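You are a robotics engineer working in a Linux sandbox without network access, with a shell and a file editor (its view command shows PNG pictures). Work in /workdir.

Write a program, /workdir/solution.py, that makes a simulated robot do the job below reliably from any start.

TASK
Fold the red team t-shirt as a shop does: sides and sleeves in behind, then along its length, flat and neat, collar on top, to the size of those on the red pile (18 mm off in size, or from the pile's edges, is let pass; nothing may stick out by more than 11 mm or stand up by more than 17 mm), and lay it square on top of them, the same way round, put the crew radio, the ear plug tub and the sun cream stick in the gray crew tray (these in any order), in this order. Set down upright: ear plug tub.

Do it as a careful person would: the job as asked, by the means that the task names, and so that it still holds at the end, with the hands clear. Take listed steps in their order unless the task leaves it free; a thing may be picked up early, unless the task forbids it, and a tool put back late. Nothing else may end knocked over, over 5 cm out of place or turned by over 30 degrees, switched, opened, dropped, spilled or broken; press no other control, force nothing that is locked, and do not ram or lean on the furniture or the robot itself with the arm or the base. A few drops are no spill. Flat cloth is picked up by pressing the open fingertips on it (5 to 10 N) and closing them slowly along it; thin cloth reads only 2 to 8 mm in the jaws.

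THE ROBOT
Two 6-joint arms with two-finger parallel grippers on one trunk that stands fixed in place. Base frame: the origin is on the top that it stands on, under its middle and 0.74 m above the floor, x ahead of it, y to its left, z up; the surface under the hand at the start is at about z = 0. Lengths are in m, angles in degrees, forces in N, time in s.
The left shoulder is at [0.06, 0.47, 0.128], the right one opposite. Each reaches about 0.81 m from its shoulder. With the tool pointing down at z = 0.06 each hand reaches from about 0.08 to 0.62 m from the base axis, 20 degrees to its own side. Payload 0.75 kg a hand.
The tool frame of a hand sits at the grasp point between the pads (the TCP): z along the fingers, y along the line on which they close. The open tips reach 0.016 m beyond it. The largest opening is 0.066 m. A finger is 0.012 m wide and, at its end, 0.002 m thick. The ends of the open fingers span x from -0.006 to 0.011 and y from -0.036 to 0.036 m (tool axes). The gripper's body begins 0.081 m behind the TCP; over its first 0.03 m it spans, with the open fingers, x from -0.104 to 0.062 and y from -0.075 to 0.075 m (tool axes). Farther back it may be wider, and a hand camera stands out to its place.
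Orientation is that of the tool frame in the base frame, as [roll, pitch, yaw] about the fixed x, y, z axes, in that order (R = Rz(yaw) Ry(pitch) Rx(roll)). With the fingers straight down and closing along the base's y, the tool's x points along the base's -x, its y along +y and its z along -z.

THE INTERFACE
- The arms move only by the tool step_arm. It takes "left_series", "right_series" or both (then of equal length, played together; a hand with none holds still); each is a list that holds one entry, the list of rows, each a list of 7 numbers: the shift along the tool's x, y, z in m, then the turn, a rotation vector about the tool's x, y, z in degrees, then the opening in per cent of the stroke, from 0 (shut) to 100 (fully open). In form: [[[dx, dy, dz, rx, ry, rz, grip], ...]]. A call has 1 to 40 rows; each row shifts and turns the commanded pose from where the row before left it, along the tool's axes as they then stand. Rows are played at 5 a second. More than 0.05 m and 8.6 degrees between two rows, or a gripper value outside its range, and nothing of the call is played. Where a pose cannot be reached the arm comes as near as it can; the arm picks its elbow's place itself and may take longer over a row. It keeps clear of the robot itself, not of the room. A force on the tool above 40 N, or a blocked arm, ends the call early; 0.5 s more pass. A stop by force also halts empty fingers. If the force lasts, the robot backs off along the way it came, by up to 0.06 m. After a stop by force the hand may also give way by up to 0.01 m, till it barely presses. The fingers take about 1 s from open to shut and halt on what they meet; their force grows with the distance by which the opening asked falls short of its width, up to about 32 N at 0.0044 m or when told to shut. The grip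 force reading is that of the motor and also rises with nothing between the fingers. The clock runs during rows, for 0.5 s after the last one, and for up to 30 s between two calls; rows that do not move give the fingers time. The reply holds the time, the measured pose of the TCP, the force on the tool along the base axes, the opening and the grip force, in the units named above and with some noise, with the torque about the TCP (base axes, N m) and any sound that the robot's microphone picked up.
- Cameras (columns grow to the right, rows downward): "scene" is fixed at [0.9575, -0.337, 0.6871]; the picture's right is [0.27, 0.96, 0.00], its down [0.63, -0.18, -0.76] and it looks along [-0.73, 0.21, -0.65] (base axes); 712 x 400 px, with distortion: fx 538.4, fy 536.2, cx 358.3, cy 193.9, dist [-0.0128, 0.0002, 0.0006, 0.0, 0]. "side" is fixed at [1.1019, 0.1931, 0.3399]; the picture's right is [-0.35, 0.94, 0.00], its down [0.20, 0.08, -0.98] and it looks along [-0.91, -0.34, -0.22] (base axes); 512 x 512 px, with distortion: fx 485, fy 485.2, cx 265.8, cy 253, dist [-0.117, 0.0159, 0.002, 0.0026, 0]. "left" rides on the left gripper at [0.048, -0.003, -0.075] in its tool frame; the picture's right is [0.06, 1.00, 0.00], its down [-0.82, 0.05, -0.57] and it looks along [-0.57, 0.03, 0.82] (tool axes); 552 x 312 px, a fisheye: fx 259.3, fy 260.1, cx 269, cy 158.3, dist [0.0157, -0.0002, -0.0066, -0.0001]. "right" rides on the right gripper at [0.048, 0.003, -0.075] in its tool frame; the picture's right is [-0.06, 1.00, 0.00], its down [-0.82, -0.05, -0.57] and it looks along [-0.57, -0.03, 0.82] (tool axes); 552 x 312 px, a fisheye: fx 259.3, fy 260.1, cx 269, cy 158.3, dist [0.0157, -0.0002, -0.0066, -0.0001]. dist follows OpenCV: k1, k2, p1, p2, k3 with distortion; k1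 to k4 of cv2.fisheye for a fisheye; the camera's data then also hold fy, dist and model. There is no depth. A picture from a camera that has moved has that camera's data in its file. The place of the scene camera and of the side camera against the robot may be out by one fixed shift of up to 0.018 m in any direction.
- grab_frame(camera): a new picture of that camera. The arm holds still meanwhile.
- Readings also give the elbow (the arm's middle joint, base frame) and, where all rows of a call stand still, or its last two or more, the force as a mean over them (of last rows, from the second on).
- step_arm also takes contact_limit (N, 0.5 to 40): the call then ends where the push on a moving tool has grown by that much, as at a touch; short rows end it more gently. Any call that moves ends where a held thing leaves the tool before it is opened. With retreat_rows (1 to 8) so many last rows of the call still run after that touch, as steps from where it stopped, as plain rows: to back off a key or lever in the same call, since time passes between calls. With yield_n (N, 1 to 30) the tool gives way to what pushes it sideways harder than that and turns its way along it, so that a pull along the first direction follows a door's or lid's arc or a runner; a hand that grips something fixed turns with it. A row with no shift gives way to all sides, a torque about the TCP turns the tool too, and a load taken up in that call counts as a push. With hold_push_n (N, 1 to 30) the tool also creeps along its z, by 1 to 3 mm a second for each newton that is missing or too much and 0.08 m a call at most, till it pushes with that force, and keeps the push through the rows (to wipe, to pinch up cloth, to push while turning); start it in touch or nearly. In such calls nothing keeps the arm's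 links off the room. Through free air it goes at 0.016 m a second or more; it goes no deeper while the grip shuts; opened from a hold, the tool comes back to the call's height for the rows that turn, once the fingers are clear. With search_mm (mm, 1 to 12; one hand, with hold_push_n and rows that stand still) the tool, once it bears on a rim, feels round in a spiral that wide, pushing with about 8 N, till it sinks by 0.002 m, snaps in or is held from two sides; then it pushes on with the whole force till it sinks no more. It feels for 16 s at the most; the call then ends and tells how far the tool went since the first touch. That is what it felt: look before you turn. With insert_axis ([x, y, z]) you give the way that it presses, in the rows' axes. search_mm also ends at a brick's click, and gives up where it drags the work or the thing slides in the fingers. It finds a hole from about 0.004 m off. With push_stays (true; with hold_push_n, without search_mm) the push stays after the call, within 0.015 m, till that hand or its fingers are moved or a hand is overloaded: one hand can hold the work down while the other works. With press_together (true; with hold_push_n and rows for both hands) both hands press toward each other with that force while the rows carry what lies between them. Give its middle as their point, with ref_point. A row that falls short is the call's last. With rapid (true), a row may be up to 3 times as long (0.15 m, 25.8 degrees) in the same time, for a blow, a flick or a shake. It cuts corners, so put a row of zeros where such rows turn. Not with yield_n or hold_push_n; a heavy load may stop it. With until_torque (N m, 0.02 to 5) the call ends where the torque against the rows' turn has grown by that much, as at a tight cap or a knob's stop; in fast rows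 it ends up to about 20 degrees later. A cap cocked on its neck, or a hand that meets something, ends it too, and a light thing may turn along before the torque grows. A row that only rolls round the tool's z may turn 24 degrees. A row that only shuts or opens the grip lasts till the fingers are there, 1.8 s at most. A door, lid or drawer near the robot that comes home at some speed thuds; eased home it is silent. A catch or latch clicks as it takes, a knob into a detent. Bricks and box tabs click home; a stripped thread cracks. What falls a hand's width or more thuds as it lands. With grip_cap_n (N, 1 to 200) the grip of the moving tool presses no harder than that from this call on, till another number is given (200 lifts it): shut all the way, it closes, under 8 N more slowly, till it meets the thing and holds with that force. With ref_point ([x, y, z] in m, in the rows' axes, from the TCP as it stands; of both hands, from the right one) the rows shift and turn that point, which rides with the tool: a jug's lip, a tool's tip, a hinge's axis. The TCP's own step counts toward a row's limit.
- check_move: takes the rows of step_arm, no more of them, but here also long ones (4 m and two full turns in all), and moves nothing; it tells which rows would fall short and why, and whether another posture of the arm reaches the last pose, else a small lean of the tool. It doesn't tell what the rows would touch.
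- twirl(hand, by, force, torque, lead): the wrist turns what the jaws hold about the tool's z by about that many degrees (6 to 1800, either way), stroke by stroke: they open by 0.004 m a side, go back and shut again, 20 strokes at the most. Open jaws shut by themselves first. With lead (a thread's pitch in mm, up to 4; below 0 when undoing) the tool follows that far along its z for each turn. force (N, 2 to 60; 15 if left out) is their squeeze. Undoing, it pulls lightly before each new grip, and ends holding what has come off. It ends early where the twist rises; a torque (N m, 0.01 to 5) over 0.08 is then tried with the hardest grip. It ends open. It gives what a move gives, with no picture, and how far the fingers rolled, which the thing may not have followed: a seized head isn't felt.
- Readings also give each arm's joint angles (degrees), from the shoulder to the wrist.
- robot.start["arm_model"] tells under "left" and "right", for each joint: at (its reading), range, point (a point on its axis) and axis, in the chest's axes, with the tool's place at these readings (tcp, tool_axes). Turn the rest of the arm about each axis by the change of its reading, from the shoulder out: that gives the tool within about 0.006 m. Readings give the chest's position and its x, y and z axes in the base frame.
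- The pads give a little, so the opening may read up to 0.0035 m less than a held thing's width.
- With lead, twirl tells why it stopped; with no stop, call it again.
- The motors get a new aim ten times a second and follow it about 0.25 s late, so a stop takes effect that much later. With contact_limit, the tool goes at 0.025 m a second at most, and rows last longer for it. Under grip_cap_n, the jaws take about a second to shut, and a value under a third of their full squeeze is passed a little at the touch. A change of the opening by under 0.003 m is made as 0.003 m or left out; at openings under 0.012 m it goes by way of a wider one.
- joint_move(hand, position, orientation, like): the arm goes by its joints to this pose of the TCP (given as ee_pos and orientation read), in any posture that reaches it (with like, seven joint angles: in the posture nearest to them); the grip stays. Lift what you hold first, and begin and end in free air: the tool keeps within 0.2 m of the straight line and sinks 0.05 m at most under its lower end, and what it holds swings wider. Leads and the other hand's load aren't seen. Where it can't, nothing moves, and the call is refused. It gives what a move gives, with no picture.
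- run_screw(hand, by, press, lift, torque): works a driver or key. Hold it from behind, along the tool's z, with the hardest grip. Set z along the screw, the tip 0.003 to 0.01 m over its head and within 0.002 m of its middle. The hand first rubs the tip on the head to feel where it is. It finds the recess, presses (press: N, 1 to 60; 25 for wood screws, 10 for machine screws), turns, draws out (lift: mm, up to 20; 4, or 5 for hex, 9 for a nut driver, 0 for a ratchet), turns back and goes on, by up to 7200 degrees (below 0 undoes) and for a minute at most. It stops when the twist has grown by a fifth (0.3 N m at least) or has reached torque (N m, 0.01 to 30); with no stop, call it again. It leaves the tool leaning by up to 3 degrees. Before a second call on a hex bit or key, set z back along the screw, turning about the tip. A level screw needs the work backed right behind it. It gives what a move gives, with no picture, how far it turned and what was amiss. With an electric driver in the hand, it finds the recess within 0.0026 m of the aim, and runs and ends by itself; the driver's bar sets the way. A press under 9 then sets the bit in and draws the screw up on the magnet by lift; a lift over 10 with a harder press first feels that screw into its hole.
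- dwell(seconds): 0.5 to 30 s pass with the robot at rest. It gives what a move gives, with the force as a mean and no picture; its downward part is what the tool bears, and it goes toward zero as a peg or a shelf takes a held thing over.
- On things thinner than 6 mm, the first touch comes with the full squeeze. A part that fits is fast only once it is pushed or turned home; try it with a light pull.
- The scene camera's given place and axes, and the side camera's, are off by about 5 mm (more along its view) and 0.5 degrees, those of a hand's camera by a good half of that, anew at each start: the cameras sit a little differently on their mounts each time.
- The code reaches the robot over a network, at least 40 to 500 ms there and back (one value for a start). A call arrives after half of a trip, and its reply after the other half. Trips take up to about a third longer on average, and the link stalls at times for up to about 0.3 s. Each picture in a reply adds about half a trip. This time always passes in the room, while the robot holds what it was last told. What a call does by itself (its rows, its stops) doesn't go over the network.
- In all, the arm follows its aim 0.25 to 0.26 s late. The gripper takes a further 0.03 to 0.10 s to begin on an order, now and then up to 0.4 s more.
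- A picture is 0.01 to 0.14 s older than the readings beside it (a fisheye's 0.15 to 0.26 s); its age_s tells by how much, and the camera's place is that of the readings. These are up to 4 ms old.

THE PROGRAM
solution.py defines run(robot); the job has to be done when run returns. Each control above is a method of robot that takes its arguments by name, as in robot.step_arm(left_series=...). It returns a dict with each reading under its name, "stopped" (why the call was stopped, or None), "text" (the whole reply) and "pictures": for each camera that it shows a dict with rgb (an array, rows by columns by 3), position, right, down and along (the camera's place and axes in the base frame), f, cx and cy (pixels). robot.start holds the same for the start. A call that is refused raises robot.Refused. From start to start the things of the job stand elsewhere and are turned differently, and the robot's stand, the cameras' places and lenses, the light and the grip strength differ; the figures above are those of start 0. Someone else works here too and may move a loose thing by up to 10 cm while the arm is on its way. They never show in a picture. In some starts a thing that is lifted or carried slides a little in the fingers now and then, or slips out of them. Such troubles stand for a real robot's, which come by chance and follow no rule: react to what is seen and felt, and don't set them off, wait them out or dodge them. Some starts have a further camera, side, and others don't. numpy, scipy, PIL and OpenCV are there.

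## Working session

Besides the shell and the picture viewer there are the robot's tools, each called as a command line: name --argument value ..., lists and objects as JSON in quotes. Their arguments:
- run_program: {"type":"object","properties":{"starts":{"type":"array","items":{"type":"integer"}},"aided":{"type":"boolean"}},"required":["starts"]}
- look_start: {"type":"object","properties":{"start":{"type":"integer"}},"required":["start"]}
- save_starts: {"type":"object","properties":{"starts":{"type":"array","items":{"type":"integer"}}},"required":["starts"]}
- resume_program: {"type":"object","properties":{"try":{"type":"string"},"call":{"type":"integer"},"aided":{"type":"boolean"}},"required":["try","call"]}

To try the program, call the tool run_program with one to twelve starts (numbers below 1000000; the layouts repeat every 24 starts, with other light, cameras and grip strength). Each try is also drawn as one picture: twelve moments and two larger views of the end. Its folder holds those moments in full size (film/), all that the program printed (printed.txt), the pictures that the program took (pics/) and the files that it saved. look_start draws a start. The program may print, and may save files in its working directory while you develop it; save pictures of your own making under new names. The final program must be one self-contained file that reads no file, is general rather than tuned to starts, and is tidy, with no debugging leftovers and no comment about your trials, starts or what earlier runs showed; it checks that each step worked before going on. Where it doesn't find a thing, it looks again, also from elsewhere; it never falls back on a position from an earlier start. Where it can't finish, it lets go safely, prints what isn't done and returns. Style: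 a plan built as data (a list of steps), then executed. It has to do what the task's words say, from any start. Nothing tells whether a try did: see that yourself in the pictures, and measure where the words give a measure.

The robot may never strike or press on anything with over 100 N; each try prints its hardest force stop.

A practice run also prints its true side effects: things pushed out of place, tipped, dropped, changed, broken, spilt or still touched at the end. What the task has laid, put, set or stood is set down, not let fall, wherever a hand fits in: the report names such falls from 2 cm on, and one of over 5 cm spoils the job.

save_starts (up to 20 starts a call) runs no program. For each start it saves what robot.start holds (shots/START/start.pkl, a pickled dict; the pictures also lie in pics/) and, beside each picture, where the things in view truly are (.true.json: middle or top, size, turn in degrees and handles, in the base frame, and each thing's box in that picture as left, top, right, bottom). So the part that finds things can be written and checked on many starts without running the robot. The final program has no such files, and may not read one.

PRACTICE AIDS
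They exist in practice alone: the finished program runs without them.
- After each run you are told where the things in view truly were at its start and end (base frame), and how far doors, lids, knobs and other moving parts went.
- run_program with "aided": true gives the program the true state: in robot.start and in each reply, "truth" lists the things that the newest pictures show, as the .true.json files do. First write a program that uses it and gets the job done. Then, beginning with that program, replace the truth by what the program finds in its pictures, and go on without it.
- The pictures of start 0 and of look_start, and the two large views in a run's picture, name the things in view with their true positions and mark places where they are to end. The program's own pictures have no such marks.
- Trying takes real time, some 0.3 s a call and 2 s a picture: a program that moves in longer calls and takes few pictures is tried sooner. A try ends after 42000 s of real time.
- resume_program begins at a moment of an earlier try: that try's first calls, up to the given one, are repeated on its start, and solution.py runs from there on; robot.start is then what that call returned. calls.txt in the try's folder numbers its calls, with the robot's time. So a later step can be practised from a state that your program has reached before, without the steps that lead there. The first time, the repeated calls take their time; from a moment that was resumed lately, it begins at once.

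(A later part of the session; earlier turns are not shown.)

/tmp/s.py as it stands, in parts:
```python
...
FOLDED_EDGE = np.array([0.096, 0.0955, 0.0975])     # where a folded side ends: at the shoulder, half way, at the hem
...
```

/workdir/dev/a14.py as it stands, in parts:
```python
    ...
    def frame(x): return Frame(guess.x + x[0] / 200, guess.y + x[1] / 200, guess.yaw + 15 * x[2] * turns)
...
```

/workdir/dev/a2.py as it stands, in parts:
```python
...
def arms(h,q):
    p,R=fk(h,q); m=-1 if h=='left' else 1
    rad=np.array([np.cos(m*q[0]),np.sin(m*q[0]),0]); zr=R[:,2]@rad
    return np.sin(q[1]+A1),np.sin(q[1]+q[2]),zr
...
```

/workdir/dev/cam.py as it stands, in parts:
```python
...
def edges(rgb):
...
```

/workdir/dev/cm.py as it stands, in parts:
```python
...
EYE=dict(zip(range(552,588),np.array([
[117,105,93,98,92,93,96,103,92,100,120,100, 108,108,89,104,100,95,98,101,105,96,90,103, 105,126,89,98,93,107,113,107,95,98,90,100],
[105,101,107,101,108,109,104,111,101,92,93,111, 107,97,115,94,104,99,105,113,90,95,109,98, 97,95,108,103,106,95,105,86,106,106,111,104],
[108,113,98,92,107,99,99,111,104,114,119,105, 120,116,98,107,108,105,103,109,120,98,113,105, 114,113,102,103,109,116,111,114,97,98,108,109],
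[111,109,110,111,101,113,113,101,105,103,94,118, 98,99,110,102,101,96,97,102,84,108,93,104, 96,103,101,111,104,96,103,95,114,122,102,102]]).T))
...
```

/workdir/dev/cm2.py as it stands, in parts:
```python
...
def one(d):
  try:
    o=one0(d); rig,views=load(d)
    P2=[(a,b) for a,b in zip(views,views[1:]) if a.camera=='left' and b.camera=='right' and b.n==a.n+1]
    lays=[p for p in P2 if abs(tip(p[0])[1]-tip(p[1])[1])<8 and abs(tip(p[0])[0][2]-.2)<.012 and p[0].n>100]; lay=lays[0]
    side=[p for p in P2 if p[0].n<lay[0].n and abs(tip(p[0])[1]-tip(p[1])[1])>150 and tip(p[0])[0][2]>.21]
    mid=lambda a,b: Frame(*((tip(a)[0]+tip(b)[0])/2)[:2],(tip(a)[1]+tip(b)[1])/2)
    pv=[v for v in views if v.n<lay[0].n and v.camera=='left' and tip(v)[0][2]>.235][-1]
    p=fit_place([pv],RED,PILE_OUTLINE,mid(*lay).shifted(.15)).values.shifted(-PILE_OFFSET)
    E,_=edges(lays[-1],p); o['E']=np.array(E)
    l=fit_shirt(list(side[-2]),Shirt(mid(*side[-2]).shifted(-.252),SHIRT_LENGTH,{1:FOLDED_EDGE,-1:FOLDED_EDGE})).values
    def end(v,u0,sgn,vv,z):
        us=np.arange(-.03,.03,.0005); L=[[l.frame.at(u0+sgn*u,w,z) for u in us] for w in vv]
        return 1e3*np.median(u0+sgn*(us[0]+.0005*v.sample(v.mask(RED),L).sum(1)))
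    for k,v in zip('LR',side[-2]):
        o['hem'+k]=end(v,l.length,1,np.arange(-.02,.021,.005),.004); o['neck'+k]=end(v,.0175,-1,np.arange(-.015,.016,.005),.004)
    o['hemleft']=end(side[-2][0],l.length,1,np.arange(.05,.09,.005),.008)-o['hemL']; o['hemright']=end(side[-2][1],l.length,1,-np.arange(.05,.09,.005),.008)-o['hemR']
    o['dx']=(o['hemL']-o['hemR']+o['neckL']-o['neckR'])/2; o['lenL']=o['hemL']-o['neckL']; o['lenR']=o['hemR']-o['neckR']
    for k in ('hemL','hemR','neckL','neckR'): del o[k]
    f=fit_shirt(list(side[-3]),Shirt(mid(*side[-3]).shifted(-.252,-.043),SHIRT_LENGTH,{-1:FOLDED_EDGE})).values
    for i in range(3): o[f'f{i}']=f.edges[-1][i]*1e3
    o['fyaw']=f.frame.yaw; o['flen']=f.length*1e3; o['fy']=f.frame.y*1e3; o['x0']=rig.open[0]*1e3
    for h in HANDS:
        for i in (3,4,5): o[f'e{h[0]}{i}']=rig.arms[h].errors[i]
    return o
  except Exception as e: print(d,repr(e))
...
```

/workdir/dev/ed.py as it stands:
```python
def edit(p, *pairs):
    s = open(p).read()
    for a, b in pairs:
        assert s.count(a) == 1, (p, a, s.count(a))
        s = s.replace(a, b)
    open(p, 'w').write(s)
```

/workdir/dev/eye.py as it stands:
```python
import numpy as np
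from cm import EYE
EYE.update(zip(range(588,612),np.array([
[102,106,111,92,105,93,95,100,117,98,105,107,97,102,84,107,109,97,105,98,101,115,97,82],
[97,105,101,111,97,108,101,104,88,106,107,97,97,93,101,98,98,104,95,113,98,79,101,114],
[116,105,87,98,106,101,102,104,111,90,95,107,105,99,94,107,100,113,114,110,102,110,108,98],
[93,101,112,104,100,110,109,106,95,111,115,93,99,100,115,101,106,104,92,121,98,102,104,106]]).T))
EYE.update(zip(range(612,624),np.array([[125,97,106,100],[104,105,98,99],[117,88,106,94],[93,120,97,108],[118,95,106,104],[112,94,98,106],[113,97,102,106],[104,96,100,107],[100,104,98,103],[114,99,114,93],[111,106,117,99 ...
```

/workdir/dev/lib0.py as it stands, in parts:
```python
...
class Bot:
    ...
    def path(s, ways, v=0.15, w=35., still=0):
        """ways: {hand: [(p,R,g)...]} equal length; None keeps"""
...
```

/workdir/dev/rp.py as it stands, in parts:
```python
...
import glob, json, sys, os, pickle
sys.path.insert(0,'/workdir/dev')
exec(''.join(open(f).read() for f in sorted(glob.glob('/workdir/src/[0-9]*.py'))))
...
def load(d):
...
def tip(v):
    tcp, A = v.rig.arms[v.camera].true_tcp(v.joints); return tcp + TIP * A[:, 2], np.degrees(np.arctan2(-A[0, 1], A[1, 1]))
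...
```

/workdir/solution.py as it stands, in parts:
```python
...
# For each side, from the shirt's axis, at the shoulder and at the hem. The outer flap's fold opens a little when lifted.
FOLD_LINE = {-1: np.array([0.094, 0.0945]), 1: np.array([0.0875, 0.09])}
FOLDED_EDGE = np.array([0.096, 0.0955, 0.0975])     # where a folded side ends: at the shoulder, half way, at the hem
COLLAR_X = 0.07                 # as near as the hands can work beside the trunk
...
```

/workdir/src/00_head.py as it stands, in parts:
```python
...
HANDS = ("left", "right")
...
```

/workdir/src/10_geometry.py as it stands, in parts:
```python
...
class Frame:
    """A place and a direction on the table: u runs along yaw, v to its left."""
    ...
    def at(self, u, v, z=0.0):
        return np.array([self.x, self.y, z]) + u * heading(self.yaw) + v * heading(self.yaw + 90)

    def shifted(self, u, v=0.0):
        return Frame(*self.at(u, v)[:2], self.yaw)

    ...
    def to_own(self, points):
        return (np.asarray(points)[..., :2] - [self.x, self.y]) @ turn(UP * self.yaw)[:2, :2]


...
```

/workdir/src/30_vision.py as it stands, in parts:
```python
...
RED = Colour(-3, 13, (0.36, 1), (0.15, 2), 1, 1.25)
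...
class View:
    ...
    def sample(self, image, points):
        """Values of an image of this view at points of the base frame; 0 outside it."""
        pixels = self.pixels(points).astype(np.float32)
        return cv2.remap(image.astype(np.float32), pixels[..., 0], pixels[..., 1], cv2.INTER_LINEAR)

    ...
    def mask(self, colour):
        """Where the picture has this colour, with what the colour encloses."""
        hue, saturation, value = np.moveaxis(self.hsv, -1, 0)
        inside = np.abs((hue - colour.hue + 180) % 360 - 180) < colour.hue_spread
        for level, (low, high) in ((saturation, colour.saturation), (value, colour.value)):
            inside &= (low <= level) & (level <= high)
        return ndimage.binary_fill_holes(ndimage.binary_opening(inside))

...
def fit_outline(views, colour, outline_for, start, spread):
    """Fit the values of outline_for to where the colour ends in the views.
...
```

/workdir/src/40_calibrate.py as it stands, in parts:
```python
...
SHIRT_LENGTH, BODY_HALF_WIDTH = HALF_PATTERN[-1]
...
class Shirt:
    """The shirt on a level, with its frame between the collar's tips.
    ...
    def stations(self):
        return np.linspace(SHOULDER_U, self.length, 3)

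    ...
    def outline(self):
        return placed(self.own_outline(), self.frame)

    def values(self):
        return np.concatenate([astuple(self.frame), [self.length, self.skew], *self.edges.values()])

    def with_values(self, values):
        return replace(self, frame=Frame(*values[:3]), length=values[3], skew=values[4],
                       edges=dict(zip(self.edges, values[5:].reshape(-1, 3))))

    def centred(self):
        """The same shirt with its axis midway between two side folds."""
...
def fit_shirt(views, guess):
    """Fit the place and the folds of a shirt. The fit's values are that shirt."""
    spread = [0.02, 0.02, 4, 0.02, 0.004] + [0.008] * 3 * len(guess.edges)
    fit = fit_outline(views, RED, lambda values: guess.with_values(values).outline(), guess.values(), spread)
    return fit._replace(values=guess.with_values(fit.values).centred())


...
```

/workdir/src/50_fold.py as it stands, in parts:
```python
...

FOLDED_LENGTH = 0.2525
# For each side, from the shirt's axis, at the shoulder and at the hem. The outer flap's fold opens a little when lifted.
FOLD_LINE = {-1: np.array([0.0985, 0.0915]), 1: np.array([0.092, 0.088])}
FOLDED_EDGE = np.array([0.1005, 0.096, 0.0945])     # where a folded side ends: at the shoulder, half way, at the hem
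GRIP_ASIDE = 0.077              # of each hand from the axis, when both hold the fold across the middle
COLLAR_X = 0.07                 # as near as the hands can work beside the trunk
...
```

View /workdir/view/zn146.png

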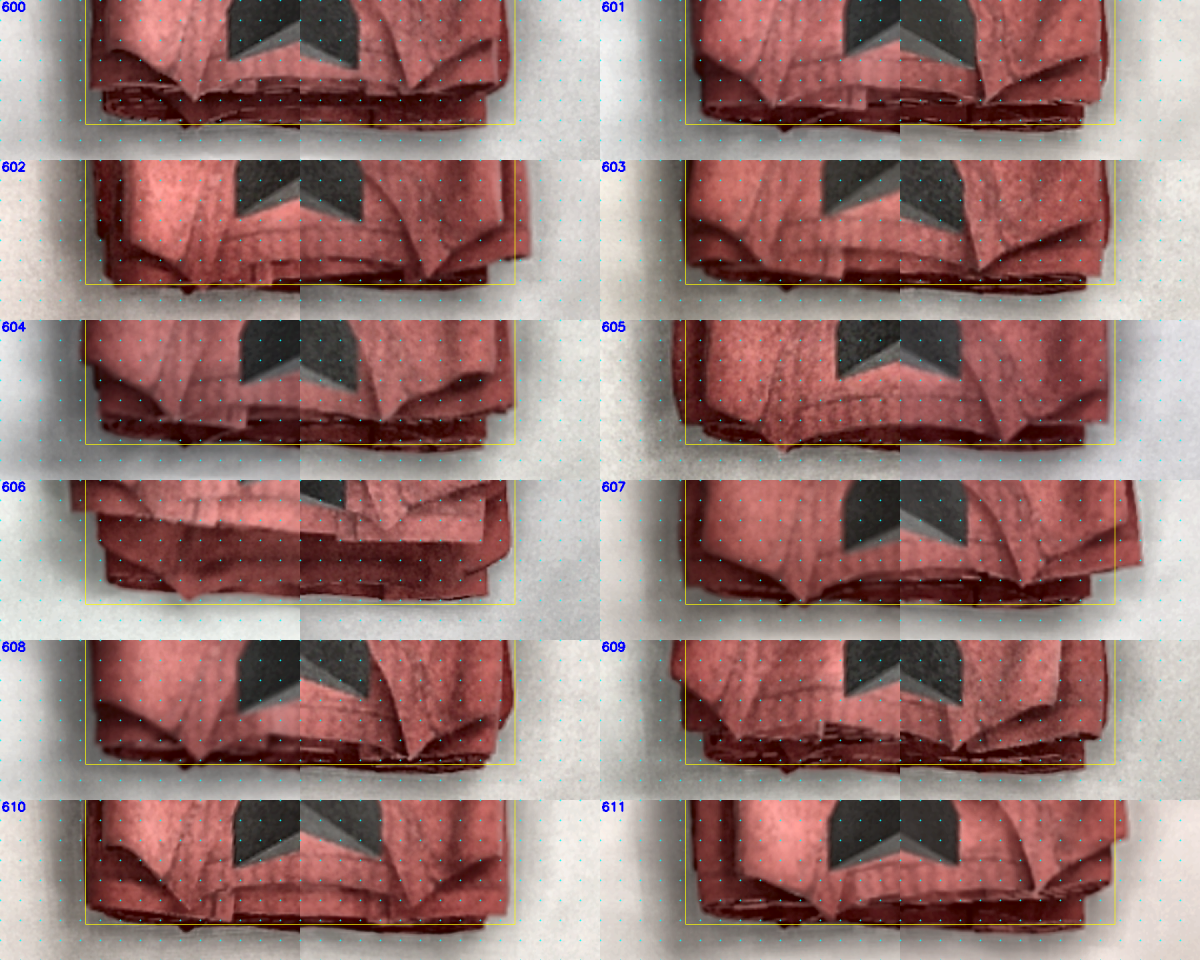

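```bash
cd /workdir; export OMP_NUM_THREADS=1; cat > dev/st2.py <<'E'
from st import *
if __name__=='__main__':
    R=Pool(4).map(safe,[d for a in sys.argv[1:] for d in sorted(glob.glob(f'/workdir/runs/{a}*'))])
    np.set_printoptions(precision=0,linewidth=200)
    for r in R: print(r[0],'first',r[1][[0,5,11]],'fit',r[5],'strip',(r[2]+r[3])[[0,5,11]])
E
python3 dev/st2.py 146 147
```

```text
600 first [90. 87. 95.] fit [90. 88. 95.] strip [183. 178. 187.]
601 first [90. 94. 96.] fit [90. 94. 96.] strip [184. 175. 179.]
602 first [91. 89. 93.] fit [91. 89. 94.] strip [178. 179. 203.]
603 first [88. 92. 94.] fit [89. 92. 96.] strip [187. 183. 192.]
604 first [91. 91. 94.] fit [91. 91. 96.] strip [186. 180. 194.]
605 first [92. 90. 95.] fit [91. 91. 97.] strip [188. 189. 200.]
606 first [90. 89. 93.] fit [90. 89. 94.] strip [186. 179. 194.]
607 first [93. 91. 94.] fit [94. 91. 96.] strip [196. 194. 206.]
608 first [87. 90. 97.] fit [89. 92. 98.] strip [177. 185. 189.]
609 first [93. 88. 91.] fit [94. 89. 92.] strip [182. 173. 196.]
610 first [88. 91. 94.] fit [90. 92. 94.] strip [186. 185. 202.]
611 first [ 92.  96. 104.] fit [ 91.  97. 106.] strip [185. 179. 189.]
612 first [96. 91. 92.] fit [96. 93. 95.] strip [212. 196. 195.]
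613 first [97. 86. 95.] fit [98. 85. 99.] strip [190. 173. 175.]
614 first [99. 85. 81.] fit [101.  84.  81.] strip [186. 181. 196.]
615 first [97. 89. 85.] fit [100.  88.  86.] strip [201. 187. 193.]
616 first [96. 90. 87.] fit [96. 91. 91.] strip [198. 187. 194.]
617 first [ 94.  94. 107.] fit [ 93.  95. 107.] strip [192. 180. 184.]
618 first [99. 94. 97.] fit [ 97.  94. 101.] strip [190. 181. 182.]
619 first [98. 87. 84.] fit [99. 86. 86.] strip [179. 180. 193.]
620 first [97. 87. 82.] fit [98. 86. 83.] strip [193. 179. 194.]
621 first [96. 93. 94.] fit [96. 93. 97.] strip [202. 185. 188.]
622 first [98. 87. 86.] fit [98. 87. 87.] strip [188. 179. 195.]
623 first [94. 94. 95.] fit [94. 95. 97.] strip [207. 197. 200.]
```

```bash
cd /workdir; export OMP_NUM_THREADS=1; cat > dev/st3.py <<'E'
import sys; sys.path.insert(0,'/workdir/dev')
from rp import *
from multiprocessing import Pool
def prof(v,f,side,us,w0,z):
    ws=w0+np.arange(-.04,.04,.0005); m=v.sample(v.mask(RED),[[f.at(u,side*w,z) for w in ws] for u in us])
    return 1e3*np.array([ws[r>.5].max() if (r>.5).any() else np.nan for r in m])
def one(d):
  try:
    rig,views=load(d)
    P2=[(a,b) for a,b in zip(views,views[1:]) if {a.camera,b.camera}=={'left','right'} and b.n<=a.n+1]
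    LR=[p for p in P2 if p[0].camera=='left']
    lay=[p for p in LR if abs(tip(p[0])[1]-tip(p[1])[1])<8 and abs(tip(p[0])[0][2]-.2)<.012 and p[0].n>100][0]
    side=[p for p in zip(views,views[1:]) if p[0].camera=='left' and p[1].camera=='right' and p[0].n<lay[0].n and abs(tip(p[0])[1]-tip(p[1])[1])>150 and tip(p[0])[0][2]>.21]
    hov=[v for v in views if side[-3][1].n<v.n<side[-2][0].n and v.camera in HANDS][-2:]; hov.sort(key=lambda v: tip(v)[0][0])
    mid=lambda a,b: Frame(*((tip(a)[0]+tip(b)[0])/2)[:2],(tip(a)[1]+tip(b)[1])/2)
    g=Shirt(mid(*side[-2]).shifted(-.252),SHIRT_LENGTH,{1:FOLDED_EDGE,-1:FOLDED_EDGE})
    l=g.with_values(fit_outline(list(side[-2]),RED,lambda x:g.with_values(x).outline(),g.values(),[.02,.02,4,.02,.004]+[.008]*6).values)
    f=fit_shirt(list(side[-3]),Shirt(mid(*side[-3]).shifted(-.252,-.043),SHIRT_LENGTH,{-1:FOLDED_EDGE})).values
    L=prof(side[-3][0],f.frame,1,[.25,.35,.46],.182,.003); pv=[f.frame.to_own(tip(v)[0])*1e3 for v in hov]; c=l.centred()
    ef=[f.frame.to_own(c.frame.at(u,s*e))[1]*1e3 for s in (1,-1) for u,e in zip(c.stations(),c.edges[s])]
    o=dict(n=int(d[-3:]),w0=2e3*c.edges[1][0],w1=2e3*c.edges[1][1],w2=2e3*c.edges[1][2],shL=l.edges[1][0]*1e3,shR=l.edges[-1][0]*1e3,unroll=(l.edges[-1][0]-f.edges[-1][0])*1e3,open=l.edges[1][0]*1e3-pv[0][1],
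      p0=pv[0][1],p2=pv[1][1],u0=pv[0][0],u2=pv[1][0],f0=f.edges[-1][0]*1e3,f1=f.edges[-1][1]*1e3,f2=f.edges[-1][2]*1e3,L1=L[0],L3=L[2],fy=f.frame.y*1e3,fyaw=f.frame.yaw,fx=f.frame.x*1e3,y0=rig.open[1]*1e3,x0=rig.open[0]*1e3,moved=f.frame.to_own(l.frame.at(0,0))[1]*1e3,lyaw=c.frame.yaw-f.frame.yaw,ll=l.length*1e3)
    o.update({f'e{k}':x for k,x in zip(('L0','L1','L2','R0','R1','R2'),ef)}); o['q0']=o['p0']+o['f0']; o['q2']=o['p2']+o['f2']
    for h in HANDS:
        for i in (1,2,3,4,5,8): o[f'e{h[0]}{i}']=rig.arms[h].errors[i]*(1e3 if i>5 else 1)
    return o
  except Exception as e: print(d,repr(e))
if __name__=='__main__':
    R=[r for r in Pool(4).map(one,[d for a in sys.argv[1:] for d in sorted(glob.glob(f'/workdir/runs/{a}*'))]) if r]; pickle.dump(R,open('dev/st3.pkl','wb'))
    grp=np.digitize([r['n'] for r in R],[588,612])
    def col(k):
        x=np.array([r[k] for r in R],float); return x-np.array([x[grp==g].mean() for g in grp])+x.mean()
    K=['w0','w1','w2','unroll','open']; print(len(R),' '*19,*[f'{k:>7}' for k in K])
    for k in R[0]: print(f'{k:8}{col(k).mean():7.1f}{col(k).std():7.1f}',*[f'{np.corrcoef(col(k),col(y))[0,1]:7.2f}' for y in K])
E
python3 dev/st3.py 140 143 144 145 146 147
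```

```text
72                          w0      w1      w2  unroll    open
n         587.5    8.5   -0.33   -0.08   -0.17   -0.24   -0.17
w0        189.8    6.4    1.00    0.44    0.01    0.74    0.46
w1        185.2    6.0    0.44    1.00    0.33    0.68   -0.07
w2        200.9    6.0    0.01    0.33    1.00    0.13   -0.12
shL        89.6    4.1    0.42   -0.06   -0.15   -0.16    0.84
shR        99.5    6.1    0.73    0.62    0.12    0.91   -0.12
unroll      7.1    5.7    0.74    0.68    0.13    1.00   -0.20
open        0.5    4.0    0.46   -0.07   -0.12   -0.20    1.00
p0         89.1    2.3   -0.03    0.01   -0.06    0.06   -0.22
p2         92.1    4.2   -0.09   -0.17    0.26   -0.25    0.24
u0         53.5    1.4    0.07    0.28    0.14    0.20   -0.09
u2        464.7    1.4    0.01   -0.04   -0.12    0.03   -0.09
f0         92.4    2.5    0.10   -0.02    0.01   -0.03    0.15
f1         90.9    3.1    0.11    0.12    0.02    0.22   -0.24
f2         95.6    4.7    0.07    0.13   -0.17    0.22   -0.23
L1        180.3    1.5    0.01   -0.01    0.06   -0.12    0.25
L3        178.4    4.0    0.01   -0.14   -0.00   -0.19    0.32
fy        -20.8   14.8    0.18    0.01   -0.03    0.18    0.01
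fyaw        0.4    0.7    0.14    0.13    0.01    0.29   -0.24
fx         75.8    4.1   -0.08   -0.00    0.00    0.04   -0.17
y0         56.4   29.6    0.10   -0.09   -0.08    0.09   -0.07
x0         94.9   23.6    0.13   -0.03   -0.04    0.06    0.03
moved      56.7    3.6   -0.19    0.01    0.04    0.26   -0.75
lyaw        0.3    0.7    0.28   -0.08   -0.08    0.07    0.34
ll        492.5    1.6    0.16   -0.01   -0.32    0.09    0.04
eL0       146.4    3.3    0.37   -0.04   -0.17    0.12    0.28
eL1       145.4    2.7    0.07    0.45    0.05    0.09    0.11
eL2       154.5    5.0   -0.05   -0.21    0.38   -0.24    0.23
eR0       -42.7    6.2   -0.81   -0.59   -0.11   -0.73   -0.29
eR1       -41.2    4.7   -0.60   -0.71   -0.35   -0.72    0.07
eR2       -45.7    6.6   -0.02   -0.57   -0.63   -0.33    0.31
q0        181.6    1.2    0.15   -0.03   -0.09    0.05   -0.11
q2        187.7    1.7   -0.04   -0.05    0.16    0.01   -0.06
el1        -0.2    0.2   -0.10    0.01   -0.04   -0.03   -0.05
el2         0.1    0.4   -0.05    0.03    0.12    0.01   -0.12
el3        -0.0    1.8   -0.07    0.14    0.14   -0.03   -0.01
el4        -0.4    1.3    0.08    0.11    0.16    0.18   -0.10
el5         0.1    2.2    0.02   -0.02   -0.10   -0.06    0.14
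el8        -0.9    1.2   -0.12    0.00    0.07    0.01   -0.17
er1         0.0    0.1    0.29    0.01   -0.15    0.18    0.13
er2        -0.1    0.3   -0.20   -0.16    0.12   -0.26    0.01
er3        -0.1    1.7   -0.09   -0.09    0.13   -0.04   -0.13
er4        -0.4    1.2   -0.05    0.19   -0.09   -0.03    0.05
er5        -1.1    2.1    0.24    0.07    0.04    0.23    0.05
er8        -0.4    0.9   -0.13   -0.21    0.07   -0.21   -0.03
```

```bash
cd /workdir; python3 - <<'E'
import pickle,numpy as np,sys
sys.path.insert(0,'dev')
R=pickle.load(open('dev/st3.pkl','rb')); np.set_printoptions(linewidth=220)
for k in ('unroll','shR','w1','w0','w2','open'): print(k,np.sort([round(r[k]) for r in R]))
from eye import EYE
E=np.array([EYE[r['n']] for r in R]); W=np.maximum(E[:,0],E[:,2])+np.maximum(E[:,1],E[:,3]); X=np.array([[1,r['w0']-190,r['w1']-185,r['w2']-200] for r in R])
for n,y in (('max',W),('up',E[:,0]+E[:,1]),('lo',E[:,2]+E[:,3]),('edge',E.max(1))):
    b=np.linalg.lstsq(X,y,rcond=None)[0]; print(n,b.round(2),y.std().round(1),(y-X@b).std().round(1))
E
```

```text
unroll [-6 -5 -3 -3 -3  0  0  1  1  1  1  1  2  2  2  3  3  3  3  3  4  4  4  4  4  5  5  5  5  5  5  5  5  6  6  6  6  6  6  6  7  7  7  7  8  9  9 10 10 11 11 11 11 12 12 12 13 13 13 13 13 14 14 14 15 15 16 16 16 18 21 22]
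shR [ 85  87  89  90  91  91  91  92  92  93  93  93  94  94  94  95  95  95  96  96  96  96  96  96  97  97  97  97  97  98  98  98  98  98  98  99  99  99  99  99  99 100 100 101 101 101 101 101 101 102 102 102 102 104
 104 104 104 106 106 107 107 108 108 109 109 109 110 110 111 112 112 113]
w1 [171 174 175 176 176 177 177 178 178 179 179 179 179 179 180 181 181 181 181 181 181 181 182 183 183 183 183 183 183 184 184 184 184 184 185 185 185 185 185 185 186 186 186 186 186 187 187 188 188 188 188 188 189 189
 189 189 190 190 190 190 191 192 193 194 194 194 194 196 196 196 198 202]
w0 [173 175 176 179 180 180 181 182 182 183 183 183 184 184 184 184 184 185 185 186 186 187 187 187 187 187 187 187 188 188 188 188 188 188 188 188 189 189 190 191 191 191 191 192 192 192 192 192 193 193 193 193 193 194
 194 195 195 195 195 196 196 196 199 200 200 201 201 202 202 202 203 211]
w2 [179 185 186 187 188 189 190 190 190 191 193 194 194 195 195 195 196 196 196 197 197 197 198 198 198 198 199 199 199 200 200 200 201 201 201 202 202 202 202 202 203 203 203 203 204 204 204 205 205 205 205 206 206 206
 207 207 207 207 207 208 208 208 208 210 211 211 211 212 213 214 215 217]
open [-8 -6 -6 -6 -5 -4 -4 -4 -4 -4 -3 -3 -3 -3 -3 -3 -3 -3 -2 -2 -2 -2 -2 -2 -2 -2 -1 -1 -1 -1 -1 -1 -1  0  0  0  0  0  0  0  0  1  1  1  1  2  2  2  2  2  2  2  3  3  3  3  4  4  4  5  5  5  5  5  6  7  8  8  8  8 10 11]
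max [213.85   0.28   0.53   0.14] 7.0 5.1
up [204.23   0.61   0.49  -0.06] 8.2 5.5
lo [208.75   0.05   0.37   0.39] 6.4 4.6
edge [112.1    0.15   0.26   0.15] 5.4 4.7
```

```bash
cd /workdir; python3 - <<'E'
import sys; sys.path.insert(0,'dev')
from ed import edit
edit('src/50_fold.py',
 ("np.array([0.0985, 0.0915]), 1:","np.array([0.094, 0.0945]), 1:"),
 ("FOLDED_EDGE = np.array([0.1005, 0.096, 0.0945])","FOLDED_EDGE = np.array([0.096, 0.0955, 0.0975])"),
 ("GRIP_ASIDE = 0.077","GRIP_ASIDE = 0.073"),("FOLDED_LENGTH = 0.2525","FOLDED_LENGTH = 0.251"))
E
cat src/[0-9]*.py > solution.py; python3 -m py_compile solution.py; diff solution.py dev/final_145.py | head -12; cp solution.py dev/final_149.py; cp -r src src_old20
```

```text
688c688
< FOLDED_LENGTH = 0.251
---
> FOLDED_LENGTH = 0.2525
690c690
< FOLD_LINE = {-1: np.array([0.094, 0.0945]), 1: np.array([0.092, 0.088])}
---
> FOLD_LINE = {-1: np.array([0.094, 0.0945]), 1: np.array([0.0875, 0.09])}
692d691
< GRIP_ASIDE = 0.073              # of each hand from the axis, when both hold the fold across the middle
831c830
< def across(rig, frame, along, z, spread=0.0):
```

run_program --starts '[624,625,626,627,628,629,630,631,632,633,634,635]'

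```text
start 624: the program ran to its end; ended at 499 s after 289 calls; force stops 0; side effects: none; picture: runs/149_start624/film.png
truly, at the start (base frame, m): red team t-shirt middle [0.321, 0.1, 0.002], its own corners (two of the hem, then the upper outer ends) [[0.581, -0.082, 0.002], [0.581, 0.282, 0.003], [0.194, 0.374, 0.003], [0.194, -0.174, 0.003]], the middle of its top edge [0.097, 0.1, 0.002], 100% lying open; crew radio middle [0.506, -0.208, 0.015], turned 96.0 degrees; gray crew tray top [0.335, -0.3, 0.004], turned 90.0 degrees; ear plug tub middle [0.49, -0.286, 0.023], turned 103.0 degrees; sun cream stick middle [0.475, -0.392, 0.035], turned 111.0 degrees; gray crew tray middle [0.335, -0.3, 0.015], turned 90.0 degrees
truly, at the end (base frame, m): red team t-shirt middle [0.348, 0.548, 0.052], its own corners (two of the hem, then the upper outer ends) [[0.264, 0.45, 0.054], [0.222, 0.514, 0.054], [0.343, 0.478, 0.058], [0.29, 0.581, 0.051]], the middle of its top edge [0.253, 0.49, 0.047], 28% lying open; crew radio middle [0.318, -0.268, 0.019], turned 91.0 degrees; gray crew tray top [0.335, -0.3, 0.004], turned 90.0 degrees; ear plug tub middle [0.379, -0.345, 0.027], turned 63.0 degrees; sun cream stick middle [0.291, -0.349, 0.039], turned 121.0 degrees; gray crew tray middle [0.335, -0.3, 0.015], turned 90.0 degrees; folded team t-shirt middle [0.339, 0.543, 0.031], turned 122.0 degrees; folded team t-shirt middle [0.339, 0.544, 0.01], turned 120.0 degrees
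crew radio: it has been moved; trying again

start 625: the program ran to its end; ended at 486 s after 275 calls; force stops 0; side effects: none; picture: runs/149_start625/film.png
truly, at the start (base frame, m): red team t-shirt middle [0.321, 0.05, 0.002], its own corners (two of the hem, then the upper outer ends) [[0.581, -0.132, 0.002], [0.581, 0.232, 0.003], [0.194, 0.324, 0.003], [0.194, -0.224, 0.003]], the middle of its top edge [0.097, 0.05, 0.002], 100% lying open; crew radio middle [0.417, -0.208, 0.015], turned 77.0 degrees; gray crew tray top [0.335, -0.35, 0.004], turned 90.0 degrees; ear plug tub middle [0.501, -0.335, 0.023], turned 73.0 degrees; sun cream stick middle [0.539, -0.415, 0.035], turned 76.0 degrees; folded team t-shirt middle [0.359, 0.49, 0.031], turned 91.0 degrees; folded team t-shirt middle [0.362, 0.486, 0.01], turned 89.0 degrees; gray crew tray middle [0.335, -0.35, 0.015], turned 90.0 degrees
truly, at the end (base frame, m): red team t-shirt middle [0.378, 0.494, 0.052], its own corners (two of the hem, then the upper outer ends) [[0.257, 0.457, 0.055], [0.253, 0.494, 0.056], [0.351, 0.43, 0.055], [0.341, 0.557, 0.051]], the middle of its top edge [0.266, 0.481, 0.056], 27% lying open; crew radio middle [0.32, -0.322, 0.019], turned 90.0 degrees; gray crew tray top [0.335, -0.35, 0.004], turned 90.0 degrees; ear plug tub middle [0.375, -0.397, 0.027], turned 62.0 degrees; sun cream stick middle [0.288, -0.402, 0.039], turned 97.0 degrees; folded team t-shirt middle [0.358, 0.491, 0.031], turned 96.0 degrees; gray crew tray middle [0.335, -0.35, 0.015], turned 90.0 degrees; folded team t-shirt middle [0.356, 0.486, 0.01], turned 95.0 degrees

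start 626: the program ran to its end; ended at 476 s after 253 calls; force stops 0; side effects: none; picture: runs/149_start626/film.png
truly, at the start (base frame, m): red team t-shirt middle [0.321, 0.0, 0.002], its own corners (two of the hem, then the upper outer ends) [[0.581, -0.182, 0.002], [0.581, 0.182, 0.003], [0.194, 0.274, 0.003], [0.194, -0.274, 0.003]], the middle of its top edge [0.097, 0.0, 0.002], 100% lying open; crew radio middle [0.384, -0.236, 0.015], turned 80.0 degrees; gray crew tray top [0.335, -0.4, 0.004], turned 90.0 degrees; ear plug tub middle [0.477, -0.397, 0.023], turned 66.0 degrees; sun cream stick middle [0.53, -0.316, 0.035], turned 85.0 degrees; gray crew tray middle [0.335, -0.4, 0.015], turned 90.0 degrees
truly, at the end (base frame, m): red team t-shirt middle [0.412, 0.405, 0.052], its own corners (two of the hem, then the upper outer ends) [[0.287, 0.357, 0.05], [0.291, 0.431, 0.052], [0.364, 0.349, 0.055], [0.371, 0.467, 0.051]], the middle of its top edge [0.298, 0.394, 0.049], 27% lying open; crew radio middle [0.319, -0.366, 0.019], turned 90.0 degrees; gray crew tray top [0.335, -0.4, 0.004], turned 90.0 degrees; ear plug tub middle [0.375, -0.44, 0.027], turned 106.0 degrees; sun cream stick middle [0.287, -0.447, 0.039], turned 97.0 degrees; folded team t-shirt middle [0.408, 0.406, 0.031], turned 92.0 degrees; folded team t-shirt middle [0.405, 0.405, 0.01], turned 90.0 degrees; gray crew tray middle [0.335, -0.4, 0.015], turned 90.0 degrees

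start 627: the program ran to its end; ended at 483 s after 251 calls; force stops 0; side effects: none; picture: runs/149_start627/film.png
truly, at the start (base frame, m): red team t-shirt middle [0.321, 0.1, 0.002], its own corners (two of the hem, then the upper outer ends) [[0.581, -0.082, 0.002], [0.581, 0.282, 0.003], [0.194, 0.374, 0.003], [0.194, -0.174, 0.003]], the middle of its top edge [0.097, 0.1, 0.002], 100% lying open; crew radio middle [0.499, -0.222, 0.015], turned 85.0 degrees; gray crew tray top [0.335, -0.3, 0.004], turned 90.0 degrees; ear plug tub middle [0.527, -0.3, 0.023], turned 117.0 degrees; sun cream stick middle [0.49, -0.369, 0.035], turned 118.0 degrees; folded team t-shirt middle [0.407, 0.472, 0.031], turned 89.0 degrees; folded team t-shirt middle [0.41, 0.47, 0.01], turned 86.0 degrees
truly, at the end (base frame, m): red team t-shirt middle [0.414, 0.474, 0.052], its own corners (two of the hem, then the upper outer ends) [[0.287, 0.435, 0.05], [0.282, 0.483, 0.057], [0.378, 0.418, 0.055], [0.379, 0.531, 0.052]], the middle of its top edge [0.306, 0.462, 0.051], 27% lying open; crew radio middle [0.319, -0.267, 0.019], turned 90.0 degrees; gray crew tray top [0.335, -0.3, 0.004], turned 90.0 degrees; ear plug tub middle [0.377, -0.343, 0.027], turned 107.0 degrees; sun cream stick middle [0.289, -0.348, 0.039], turned 127.0 degrees; gray crew tray middle [0.335, -0.3, 0.015], turned 90.0 degrees; folded team t-shirt middle [0.404, 0.478, 0.031], turned 92.0 degrees; folded team t-shirt middle [0.4, 0.477, 0.01], turned 91.0 degrees

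start 628: the program ran to its end; ended at 429 s after 247 calls; force stops 0; side effects: none; picture: runs/149_start628/film.png
truly, at the start (base frame, m): red team t-shirt middle [0.321, 0.05, 0.002], its own corners (two of the hem, then the upper outer ends) [[0.581, -0.132, 0.002], [0.581, 0.232, 0.003], [0.194, 0.324, 0.003], [0.194, -0.224, 0.003]], the middle of its top edge [0.097, 0.05, 0.002], 100% lying open; crew radio middle [0.504, -0.226, 0.015], turned 84.0 degrees; gray crew tray top [0.335, -0.35, 0.004], turned 90.0 degrees; ear plug tub middle [0.504, -0.359, 0.023], turned 110.0 degrees; sun cream stick middle [0.48, -0.448, 0.035], turned 98.0 degrees; folded team t-shirt middle [0.397, 0.485, 0.031], turned 78.0 degrees; folded team t-shirt middle [0.399, 0.486, 0.01], turned 75.0 degrees; gray crew tray middle [0.335, -0.35, 0.015], turned 90.0 degrees
truly, at the end (base frame, m): red team t-shirt middle [0.412, 0.496, 0.052], its own corners (two of the hem, then the upper outer ends) [[0.282, 0.473, 0.051], [0.294, 0.538, 0.053], [0.353, 0.448, 0.056], [0.388, 0.558, 0.05]], the middle of its top edge [0.304, 0.526, 0.051], 27% lying open; crew radio middle [0.32, -0.317, 0.019], turned 90.0 degrees; gray crew tray top [0.335, -0.35, 0.004], turned 90.0 degrees; ear plug tub middle [0.377, -0.393, 0.027], turned 151.0 degrees; sun cream stick middle [0.289, -0.398, 0.039], turned 108.0 degrees; gray crew tray middle [0.335, -0.35, 0.015], turned 90.0 degrees; folded team t-shirt middle [0.406, 0.491, 0.031], turned 81.0 degrees; folded team t-shirt middle [0.399, 0.497, 0.01], turned 81.0 degrees

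start 629: the program ran to its end; ended at 453 s after 258 calls; force stops 0; side effects: none; picture: runs/149_start629/film.png
truly, at the start (base frame, m): red team t-shirt middle [0.321, 0.05, 0.002], its own corners (two of the hem, then the upper outer ends) [[0.581, -0.132, 0.002], [0.581, 0.232, 0.003], [0.194, 0.324, 0.003], [0.194, -0.224, 0.003]], the middle of its top edge [0.097, 0.05, 0.002], 100% lying open; crew radio middle [0.503, -0.244, 0.015], turned 109.0 degrees; gray crew tray top [0.335, -0.35, 0.004], turned 90.0 degrees; ear plug tub middle [0.556, -0.337, 0.023], turned 82.0 degrees; sun cream stick middle [0.512, -0.41, 0.035], turned 86.0 degrees; folded team t-shirt middle [0.386, 0.475, 0.031], turned 94.0 degrees; folded team t-shirt middle [0.386, 0.469, 0.01], turned 92.0 degrees; gray crew tray middle [0.335, -0.35, 0.015], turned 90.0 degrees
truly, at the end (base frame, m): red team t-shirt middle [0.397, 0.486, 0.052], its own corners (two of the hem, then the upper outer ends) [[0.272, 0.45, 0.053], [0.275, 0.492, 0.052], [0.36, 0.421, 0.055], [0.357, 0.544, 0.051]], the middle of its top edge [0.286, 0.477, 0.053], 27% lying open; crew radio middle [0.32, -0.32, 0.019], turned 89.0 degrees; gray crew tray top [0.335, -0.35, 0.004], turned 90.0 degrees; ear plug tub middle [0.377, -0.397, 0.027], turned 72.0 degrees; sun cream stick middle [0.287, -0.399, 0.039], turned 96.0 degrees; folded team t-shirt middle [0.385, 0.485, 0.031], turned 97.0 degrees; gray crew tray middle [0.335, -0.35, 0.015], turned 90.0 degrees; folded team t-shirt middle [0.382, 0.479, 0.01], turned 95.0 degrees

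start 630: the program ran to its end; ended at 498 s after 260 calls; force stops 0; side effects: none; picture: runs/149_start630/film.png
truly, at the start (base frame, m): red team t-shirt middle [0.321, 0.05, 0.002], its own corners (two of the hem, then the upper outer ends) [[0.581, -0.132, 0.002], [0.581, 0.232, 0.003], [0.194, 0.324, 0.003], [0.194, -0.224, 0.003]], the middle of its top edge [0.097, 0.05, 0.002], 100% lying open; crew radio middle [0.505, -0.224, 0.015], turned 74.0 degrees; gray crew tray top [0.335, -0.35, 0.004], turned 90.0 degrees; ear plug tub middle [0.508, -0.324, 0.023], turned 78.0 degrees; sun cream stick middle [0.516, -0.421, 0.035], turned 109.0 degrees; folded team t-shirt middle [0.322, 0.493, 0.031], turned 117.0 degrees; folded team t-shirt middle [0.325, 0.491, 0.01], turned 115.0 degrees; gray crew tray middle [0.335, -0.35, 0.015], turned 90.0 degrees
truly, at the end (base frame, m): red team t-shirt middle [0.338, 0.494, 0.052], its own corners (two of the hem, then the upper outer ends) [[0.254, 0.366, 0.034], [0.21, 0.476, 0.052], [0.333, 0.422, 0.056], [0.275, 0.515, 0.051]], the middle of its top edge [0.255, 0.42, 0.048], 29% lying open; crew radio middle [0.32, -0.319, 0.019], turned 90.0 degrees; gray crew tray top [0.335, -0.35, 0.004], turned 90.0 degrees; ear plug tub middle [0.377, -0.393, 0.027], turned 68.0 degrees; sun cream stick middle [0.288, -0.399, 0.039], turned 119.0 degrees; folded team t-shirt middle [0.337, 0.497, 0.031], turned 122.0 degrees; folded team t-shirt middle [0.331, 0.491, 0.01], turned 122.0 degrees; gray crew tray middle [0.335, -0.35, 0.015], turned 90.0 degrees

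start 631: the program ran to its end; ended at 520 s after 276 calls; force stops 0; side effects: none; picture: runs/149_start631/film.png
truly, at the start (base frame, m): red team t-shirt middle [0.371, 0.05, 0.002], its own corners (two of the hem, then the upper outer ends) [[0.631, -0.132, 0.002], [0.631, 0.232, 0.003], [0.244, 0.324, 0.003], [0.244, -0.224, 0.003]], the middle of its top edge [0.147, 0.05, 0.002], 100% lying open; crew radio middle [0.572, -0.248, 0.015], turned 88.0 degrees; gray crew tray top [0.385, -0.35, 0.004], turned 90.0 degrees; ear plug tub middle [0.521, -0.332, 0.023], turned 91.0 degrees; sun cream stick middle [0.578, -0.406, 0.035], turned 102.0 degrees; gray crew tray middle [0.385, -0.35, 0.015], turned 90.0 degrees
truly, at the end (base frame, m): red team t-shirt middle [0.378, 0.477, 0.052], its own corners (two of the hem, then the upper outer ends) [[0.275, 0.395, 0.052], [0.253, 0.463, 0.053], [0.351, 0.41, 0.056], [0.335, 0.511, 0.05]], the middle of its top edge [0.271, 0.437, 0.048], 28% lying open; crew radio middle [0.369, -0.318, 0.019], turned 90.0 degrees; gray crew tray top [0.385, -0.35, 0.004], turned 90.0 degrees; ear plug tub middle [0.425, -0.394, 0.027], turned 129.0 degrees; sun cream stick middle [0.338, -0.398, 0.039], turned 112.0 degrees; folded team t-shirt middle [0.37, 0.468, 0.031], turned 111.0 degrees; folded team t-shirt middle [0.37, 0.468, 0.01], turned 110.0 degrees; gray crew tray middle [0.385, -0.35, 0.015], turned 90.0 degrees

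start 632: the program ran to its end; ended at 760 s after 335 calls; force stops 0; side effects: none; picture: runs/149_start632/film.png
truly, at the start (base frame, m): red team t-shirt middle [0.321, 0.05, 0.002], its own corners (two of the hem, then the upper outer ends) [[0.581, -0.132, 0.002], [0.581, 0.232, 0.003], [0.194, 0.324, 0.003], [0.194, -0.224, 0.003]], the middle of its top edge [0.097, 0.05, 0.002], 100% lying open; crew radio middle [0.502, -0.259, 0.015], turned 82.0 degrees; gray crew tray top [0.335, -0.35, 0.004], turned 90.0 degrees; ear plug tub middle [0.541, -0.353, 0.023], turned 69.0 degrees; sun cream stick middle [0.482, -0.428, 0.035], turned 88.0 degrees; gray crew tray middle [0.335, -0.35, 0.015], turned 90.0 degrees
truly, at the end (base frame, m): red team t-shirt middle [0.366, 0.476, 0.052], its own corners (two of the hem, then the upper outer ends) [[0.234, 0.477, 0.052], [0.258, 0.546, 0.053], [0.304, 0.433, 0.055], [0.352, 0.543, 0.052]], the middle of its top edge [0.26, 0.513, 0.048], 27% lying open; crew radio middle [0.318, -0.318, 0.019], turned 90.0 degrees; gray crew tray top [0.335, -0.35, 0.004], turned 90.0 degrees; ear plug tub middle [0.375, -0.393, 0.027], turned 34.0 degrees; sun cream stick middle [0.289, -0.396, 0.039], turned 99.0 degrees; folded team t-shirt middle [0.355, 0.481, 0.031], turned 70.0 degrees; folded team t-shirt middle [0.354, 0.483, 0.01], turned 68.0 degrees; gray crew tray middle [0.335, -0.35, 0.015], turned 90.0 degrees
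crew radio: the move ended early: stopped in row 3 (right hand): the held thing left the tool; the commanded pose is now the measured one; trying again
crew radio: the move ended early: stopped in row 1 (right hand): the held thing left the tool; the commanded pose is now the measured one; trying again

start 633: the program ran to its end; ended at 450 s after 259 calls; force stops 0; side effects: none; picture: runs/149_start633/film.png
truly, at the start (base frame, m): red team t-shirt middle [0.371, 0.1, 0.002], its own corners (two of the hem, then the upper outer ends) [[0.631, -0.082, 0.002], [0.631, 0.282, 0.003], [0.244, 0.374, 0.003], [0.244, -0.174, 0.003]], the middle of its top edge [0.147, 0.1, 0.002], 100% lying open; crew radio middle [0.572, -0.193, 0.015], turned 92.0 degrees; gray crew tray top [0.385, -0.3, 0.004], turned 90.0 degrees; ear plug tub middle [0.528, -0.337, 0.023], turned 80.0 degrees; sun cream stick middle [0.548, -0.406, 0.035], turned 70.0 degrees; gray crew tray middle [0.385, -0.3, 0.015], turned 90.0 degrees
truly, at the end (base frame, m): red team t-shirt middle [0.369, 0.534, 0.052], its own corners (two of the hem, then the upper outer ends) [[0.24, 0.524, 0.05], [0.259, 0.579, 0.051], [0.303, 0.49, 0.055], [0.347, 0.589, 0.05]], the middle of its top edge [0.255, 0.567, 0.052], 27% lying open; crew radio middle [0.37, -0.271, 0.019], turned 90.0 degrees; gray crew tray top [0.385, -0.3, 0.004], turned 90.0 degrees; ear plug tub middle [0.427, -0.346, 0.027], turned 70.0 degrees; sun cream stick middle [0.338, -0.351, 0.039], turned 121.0 degrees; folded team t-shirt middle [0.367, 0.529, 0.031], turned 79.0 degrees; gray crew tray middle [0.385, -0.3, 0.015], turned 90.0 degrees; folded team t-shirt middle [0.364, 0.537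, 0.01], turned 79.0 degrees

start 634: the program ran to its end; ended at 540 s after 247 calls; force stops 0; side effects: none; picture: runs/149_start634/film.png
truly, at the start (base frame, m): red team t-shirt middle [0.321, 0.05, 0.002], its own corners (two of the hem, then the upper outer ends) [[0.581, -0.132, 0.002], [0.581, 0.232, 0.003], [0.194, 0.324, 0.003], [0.194, -0.224, 0.003]], the middle of its top edge [0.097, 0.05, 0.002], 100% lying open; crew radio middle [0.517, -0.218, 0.015], turned 97.0 degrees; gray crew tray top [0.335, -0.35, 0.004], turned 90.0 degrees; ear plug tub middle [0.475, -0.324, 0.023], turned 108.0 degrees; sun cream stick middle [0.548, -0.419, 0.035], turned 105.0 degrees; folded team t-shirt middle [0.397, 0.475, 0.031], turned 108.0 degrees; folded team t-shirt middle [0.399, 0.465, 0.01], turned 105.0 degrees; gray crew tray middle [0.335, -0.35, 0.015], turned 90.0 degrees
truly, at the end (base frame, m): red team t-shirt middle [0.408, 0.488, 0.052], its own corners (two of the hem, then the upper outer ends) [[0.308, 0.412, 0.05], [0.294, 0.458, 0.052], [0.38, 0.428, 0.055], [0.351, 0.532, 0.05]], the middle of its top edge [0.299, 0.457, 0.053], 28% lying open; crew radio middle [0.32, -0.321, 0.019], turned 90.0 degrees; gray crew tray top [0.335, -0.35, 0.004], turned 90.0 degrees; ear plug tub middle [0.376, -0.395, 0.027], turned 97.0 degrees; sun cream stick middle [0.289, -0.4, 0.039], turned 115.0 degrees; folded team t-shirt middle [0.393, 0.48, 0.031], turned 111.0 degrees; gray crew tray middle [0.335, -0.35, 0.015], turned 90.0 degrees; folded team t-shirt middle [0.391, 0.478, 0.01], turned 110.0 degrees

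start 635: the program ran to its end; ended at 416 s after 245 calls; force stops 0; side effects: none; picture: runs/149_start635/film.png
truly, at the start (base frame, m): red team t-shirt middle [0.321, 0.1, 0.002], its own corners (two of the hem, then the upper outer ends) [[0.581, -0.082, 0.002], [0.581, 0.282, 0.003], [0.194, 0.374, 0.003], [0.194, -0.174, 0.003]], the middle of its top edge [0.097, 0.1, 0.002], 100% lying open; crew radio middle [0.523, -0.219, 0.015], turned 91.0 degrees; gray crew tray top [0.335, -0.3, 0.004], turned 90.0 degrees; ear plug tub middle [0.53, -0.288, 0.023], turned 92.0 degrees; sun cream stick middle [0.504, -0.351, 0.035], turned 94.0 degrees; gray crew tray middle [0.335, -0.3, 0.015], turned 90.0 degrees
truly, at the end (base frame, m): red team t-shirt middle [0.432, 0.496, 0.052], its own corners (two of the hem, then the upper outer ends) [[0.316, 0.437, 0.049], [0.302, 0.498, 0.053], [0.397, 0.432, 0.055], [0.385, 0.545, 0.051]], the middle of its top edge [0.322, 0.481, 0.049], 27% lying open; crew radio middle [0.319, -0.267, 0.019], turned 90.0 degrees; gray crew tray top [0.335, -0.3, 0.004], turned 90.0 degrees; ear plug tub middle [0.374, -0.342, 0.027], turned 83.0 degrees; sun cream stick middle [0.289, -0.348, 0.039], turned 95.0 degrees; gray crew tray middle [0.335, -0.3, 0.015], turned 90.0 degrees; folded team t-shirt middle [0.424, 0.5, 0.031], turned 97.0 degrees; folded team t-shirt middle [0.421, 0.495, 0.01], turned 96.0 degrees
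```

```bash
cd /workdir; export OMP_NUM_THREADS=1; python3 dev/fu.py 149; python3 dev/zn.py 149; python3 dev/so.py 149; python3 - <<'E'
import cv2
a=cv2.imread('view/zn.png'); cv2.imwrite('view/zn.png',cv2.resize(a,None,fx=2/3,fy=2/3,interpolation=cv2.INTER_AREA))
E
```

```text
149/624 lay w212 | L[105,105,101] R[107,106,99] w212 fit u[-133,116] v[-108,104] seen 0.88
149/625 lay w213 | L[106,106,99] R[107,103,96] w213 fit u[-133,125] v[-101,105] seen 0.82
149/626 lay w212 | L[106,105,99] R[112,107,98] w218 fit u[-135,116] v[-108,104] seen 0.90
149/627 lay w217 | L[105,105,98] R[113,108,100] w218 fit u[-134,118] v[-114,104] seen 0.88
149/628 lay w221 | L[117,114,102] R[103,99,94] w220 fit u[-134,121] v[-99,107] seen 0.90
149/629 lay w210 | L[105,105,99] R[105,104,97] w210 fit u[-134,118] v[-100,104] seen 0.86
149/630 lay w236 | L[119,112,102] R[115,115,106] w234 fit u[-134,125] v[-113,107] seen 0.85
149/631 lay w216 | L[110,108,105] R[108,105,100] w218 fit u[-133,109] v[-104,109] seen 0.94
149/632 lay w218 | L[105,104,101] R[113,107,99] w218 fit u[-135,118] v[-103,104] seen 0.84
149/633 lay w221 | L[118,111,98] R[105,102,95] w223 fit u[-137,109] v[-101,118] seen 0.91
149/634 lay w225 | L[117,112,102] R[107,105,100] w224 fit u[-135,123] v[-103,107] seen 0.87
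149/635 lay w220 | L[105,105,99] R[116,109,99] w221 fit u[-135,122] v[-115,104] seen 0.84
149/624 size 248x214 fill 0.92 beyond median edge: near,far,left,right [4, 3, 5, 7]
149/625 size 252x208 fill 0.92 beyond median edge: near,far,left,right [4, 4, 4, 5]
149/626 size 252x225 fill 0.87 beyond median edge: near,far,left,right [10, 1, 7, 15]
149/627 size 251x210 fill 0.93 beyond median edge: near,far,left,right [4, 3, 4, 4]
149/628 size 251x219 fill 0.88 beyond median edge: near,far,left,right [8, 2, 9, 10]
149/629 size 247x217 fill 0.89 beyond median edge: near,far,left,right [3, 4, 8, 12]
149/630 size 256x228 fill 0.87 beyond median edge: near,far,left,right [14, 2, 10, 8]
149/631 size 245x220 fill 0.90 beyond median edge: near,far,left,right [7, 2, 6, 10]
149/632 size 246x212 fill 0.92 beyond median edge: near,far,left,right [4, 2, 8, 4]
149/633 size 253x217 fill 0.87 beyond median edge: near,far,left,right [12, 3, 9, 7]
149/634 size 254x225 fill 0.88 beyond median edge: near,far,left,right [6, 7, 12, 12]
149/635 size 247x221 fill 0.89 beyond median edge: near,far,left,right [5, 8, 8, 14]
```

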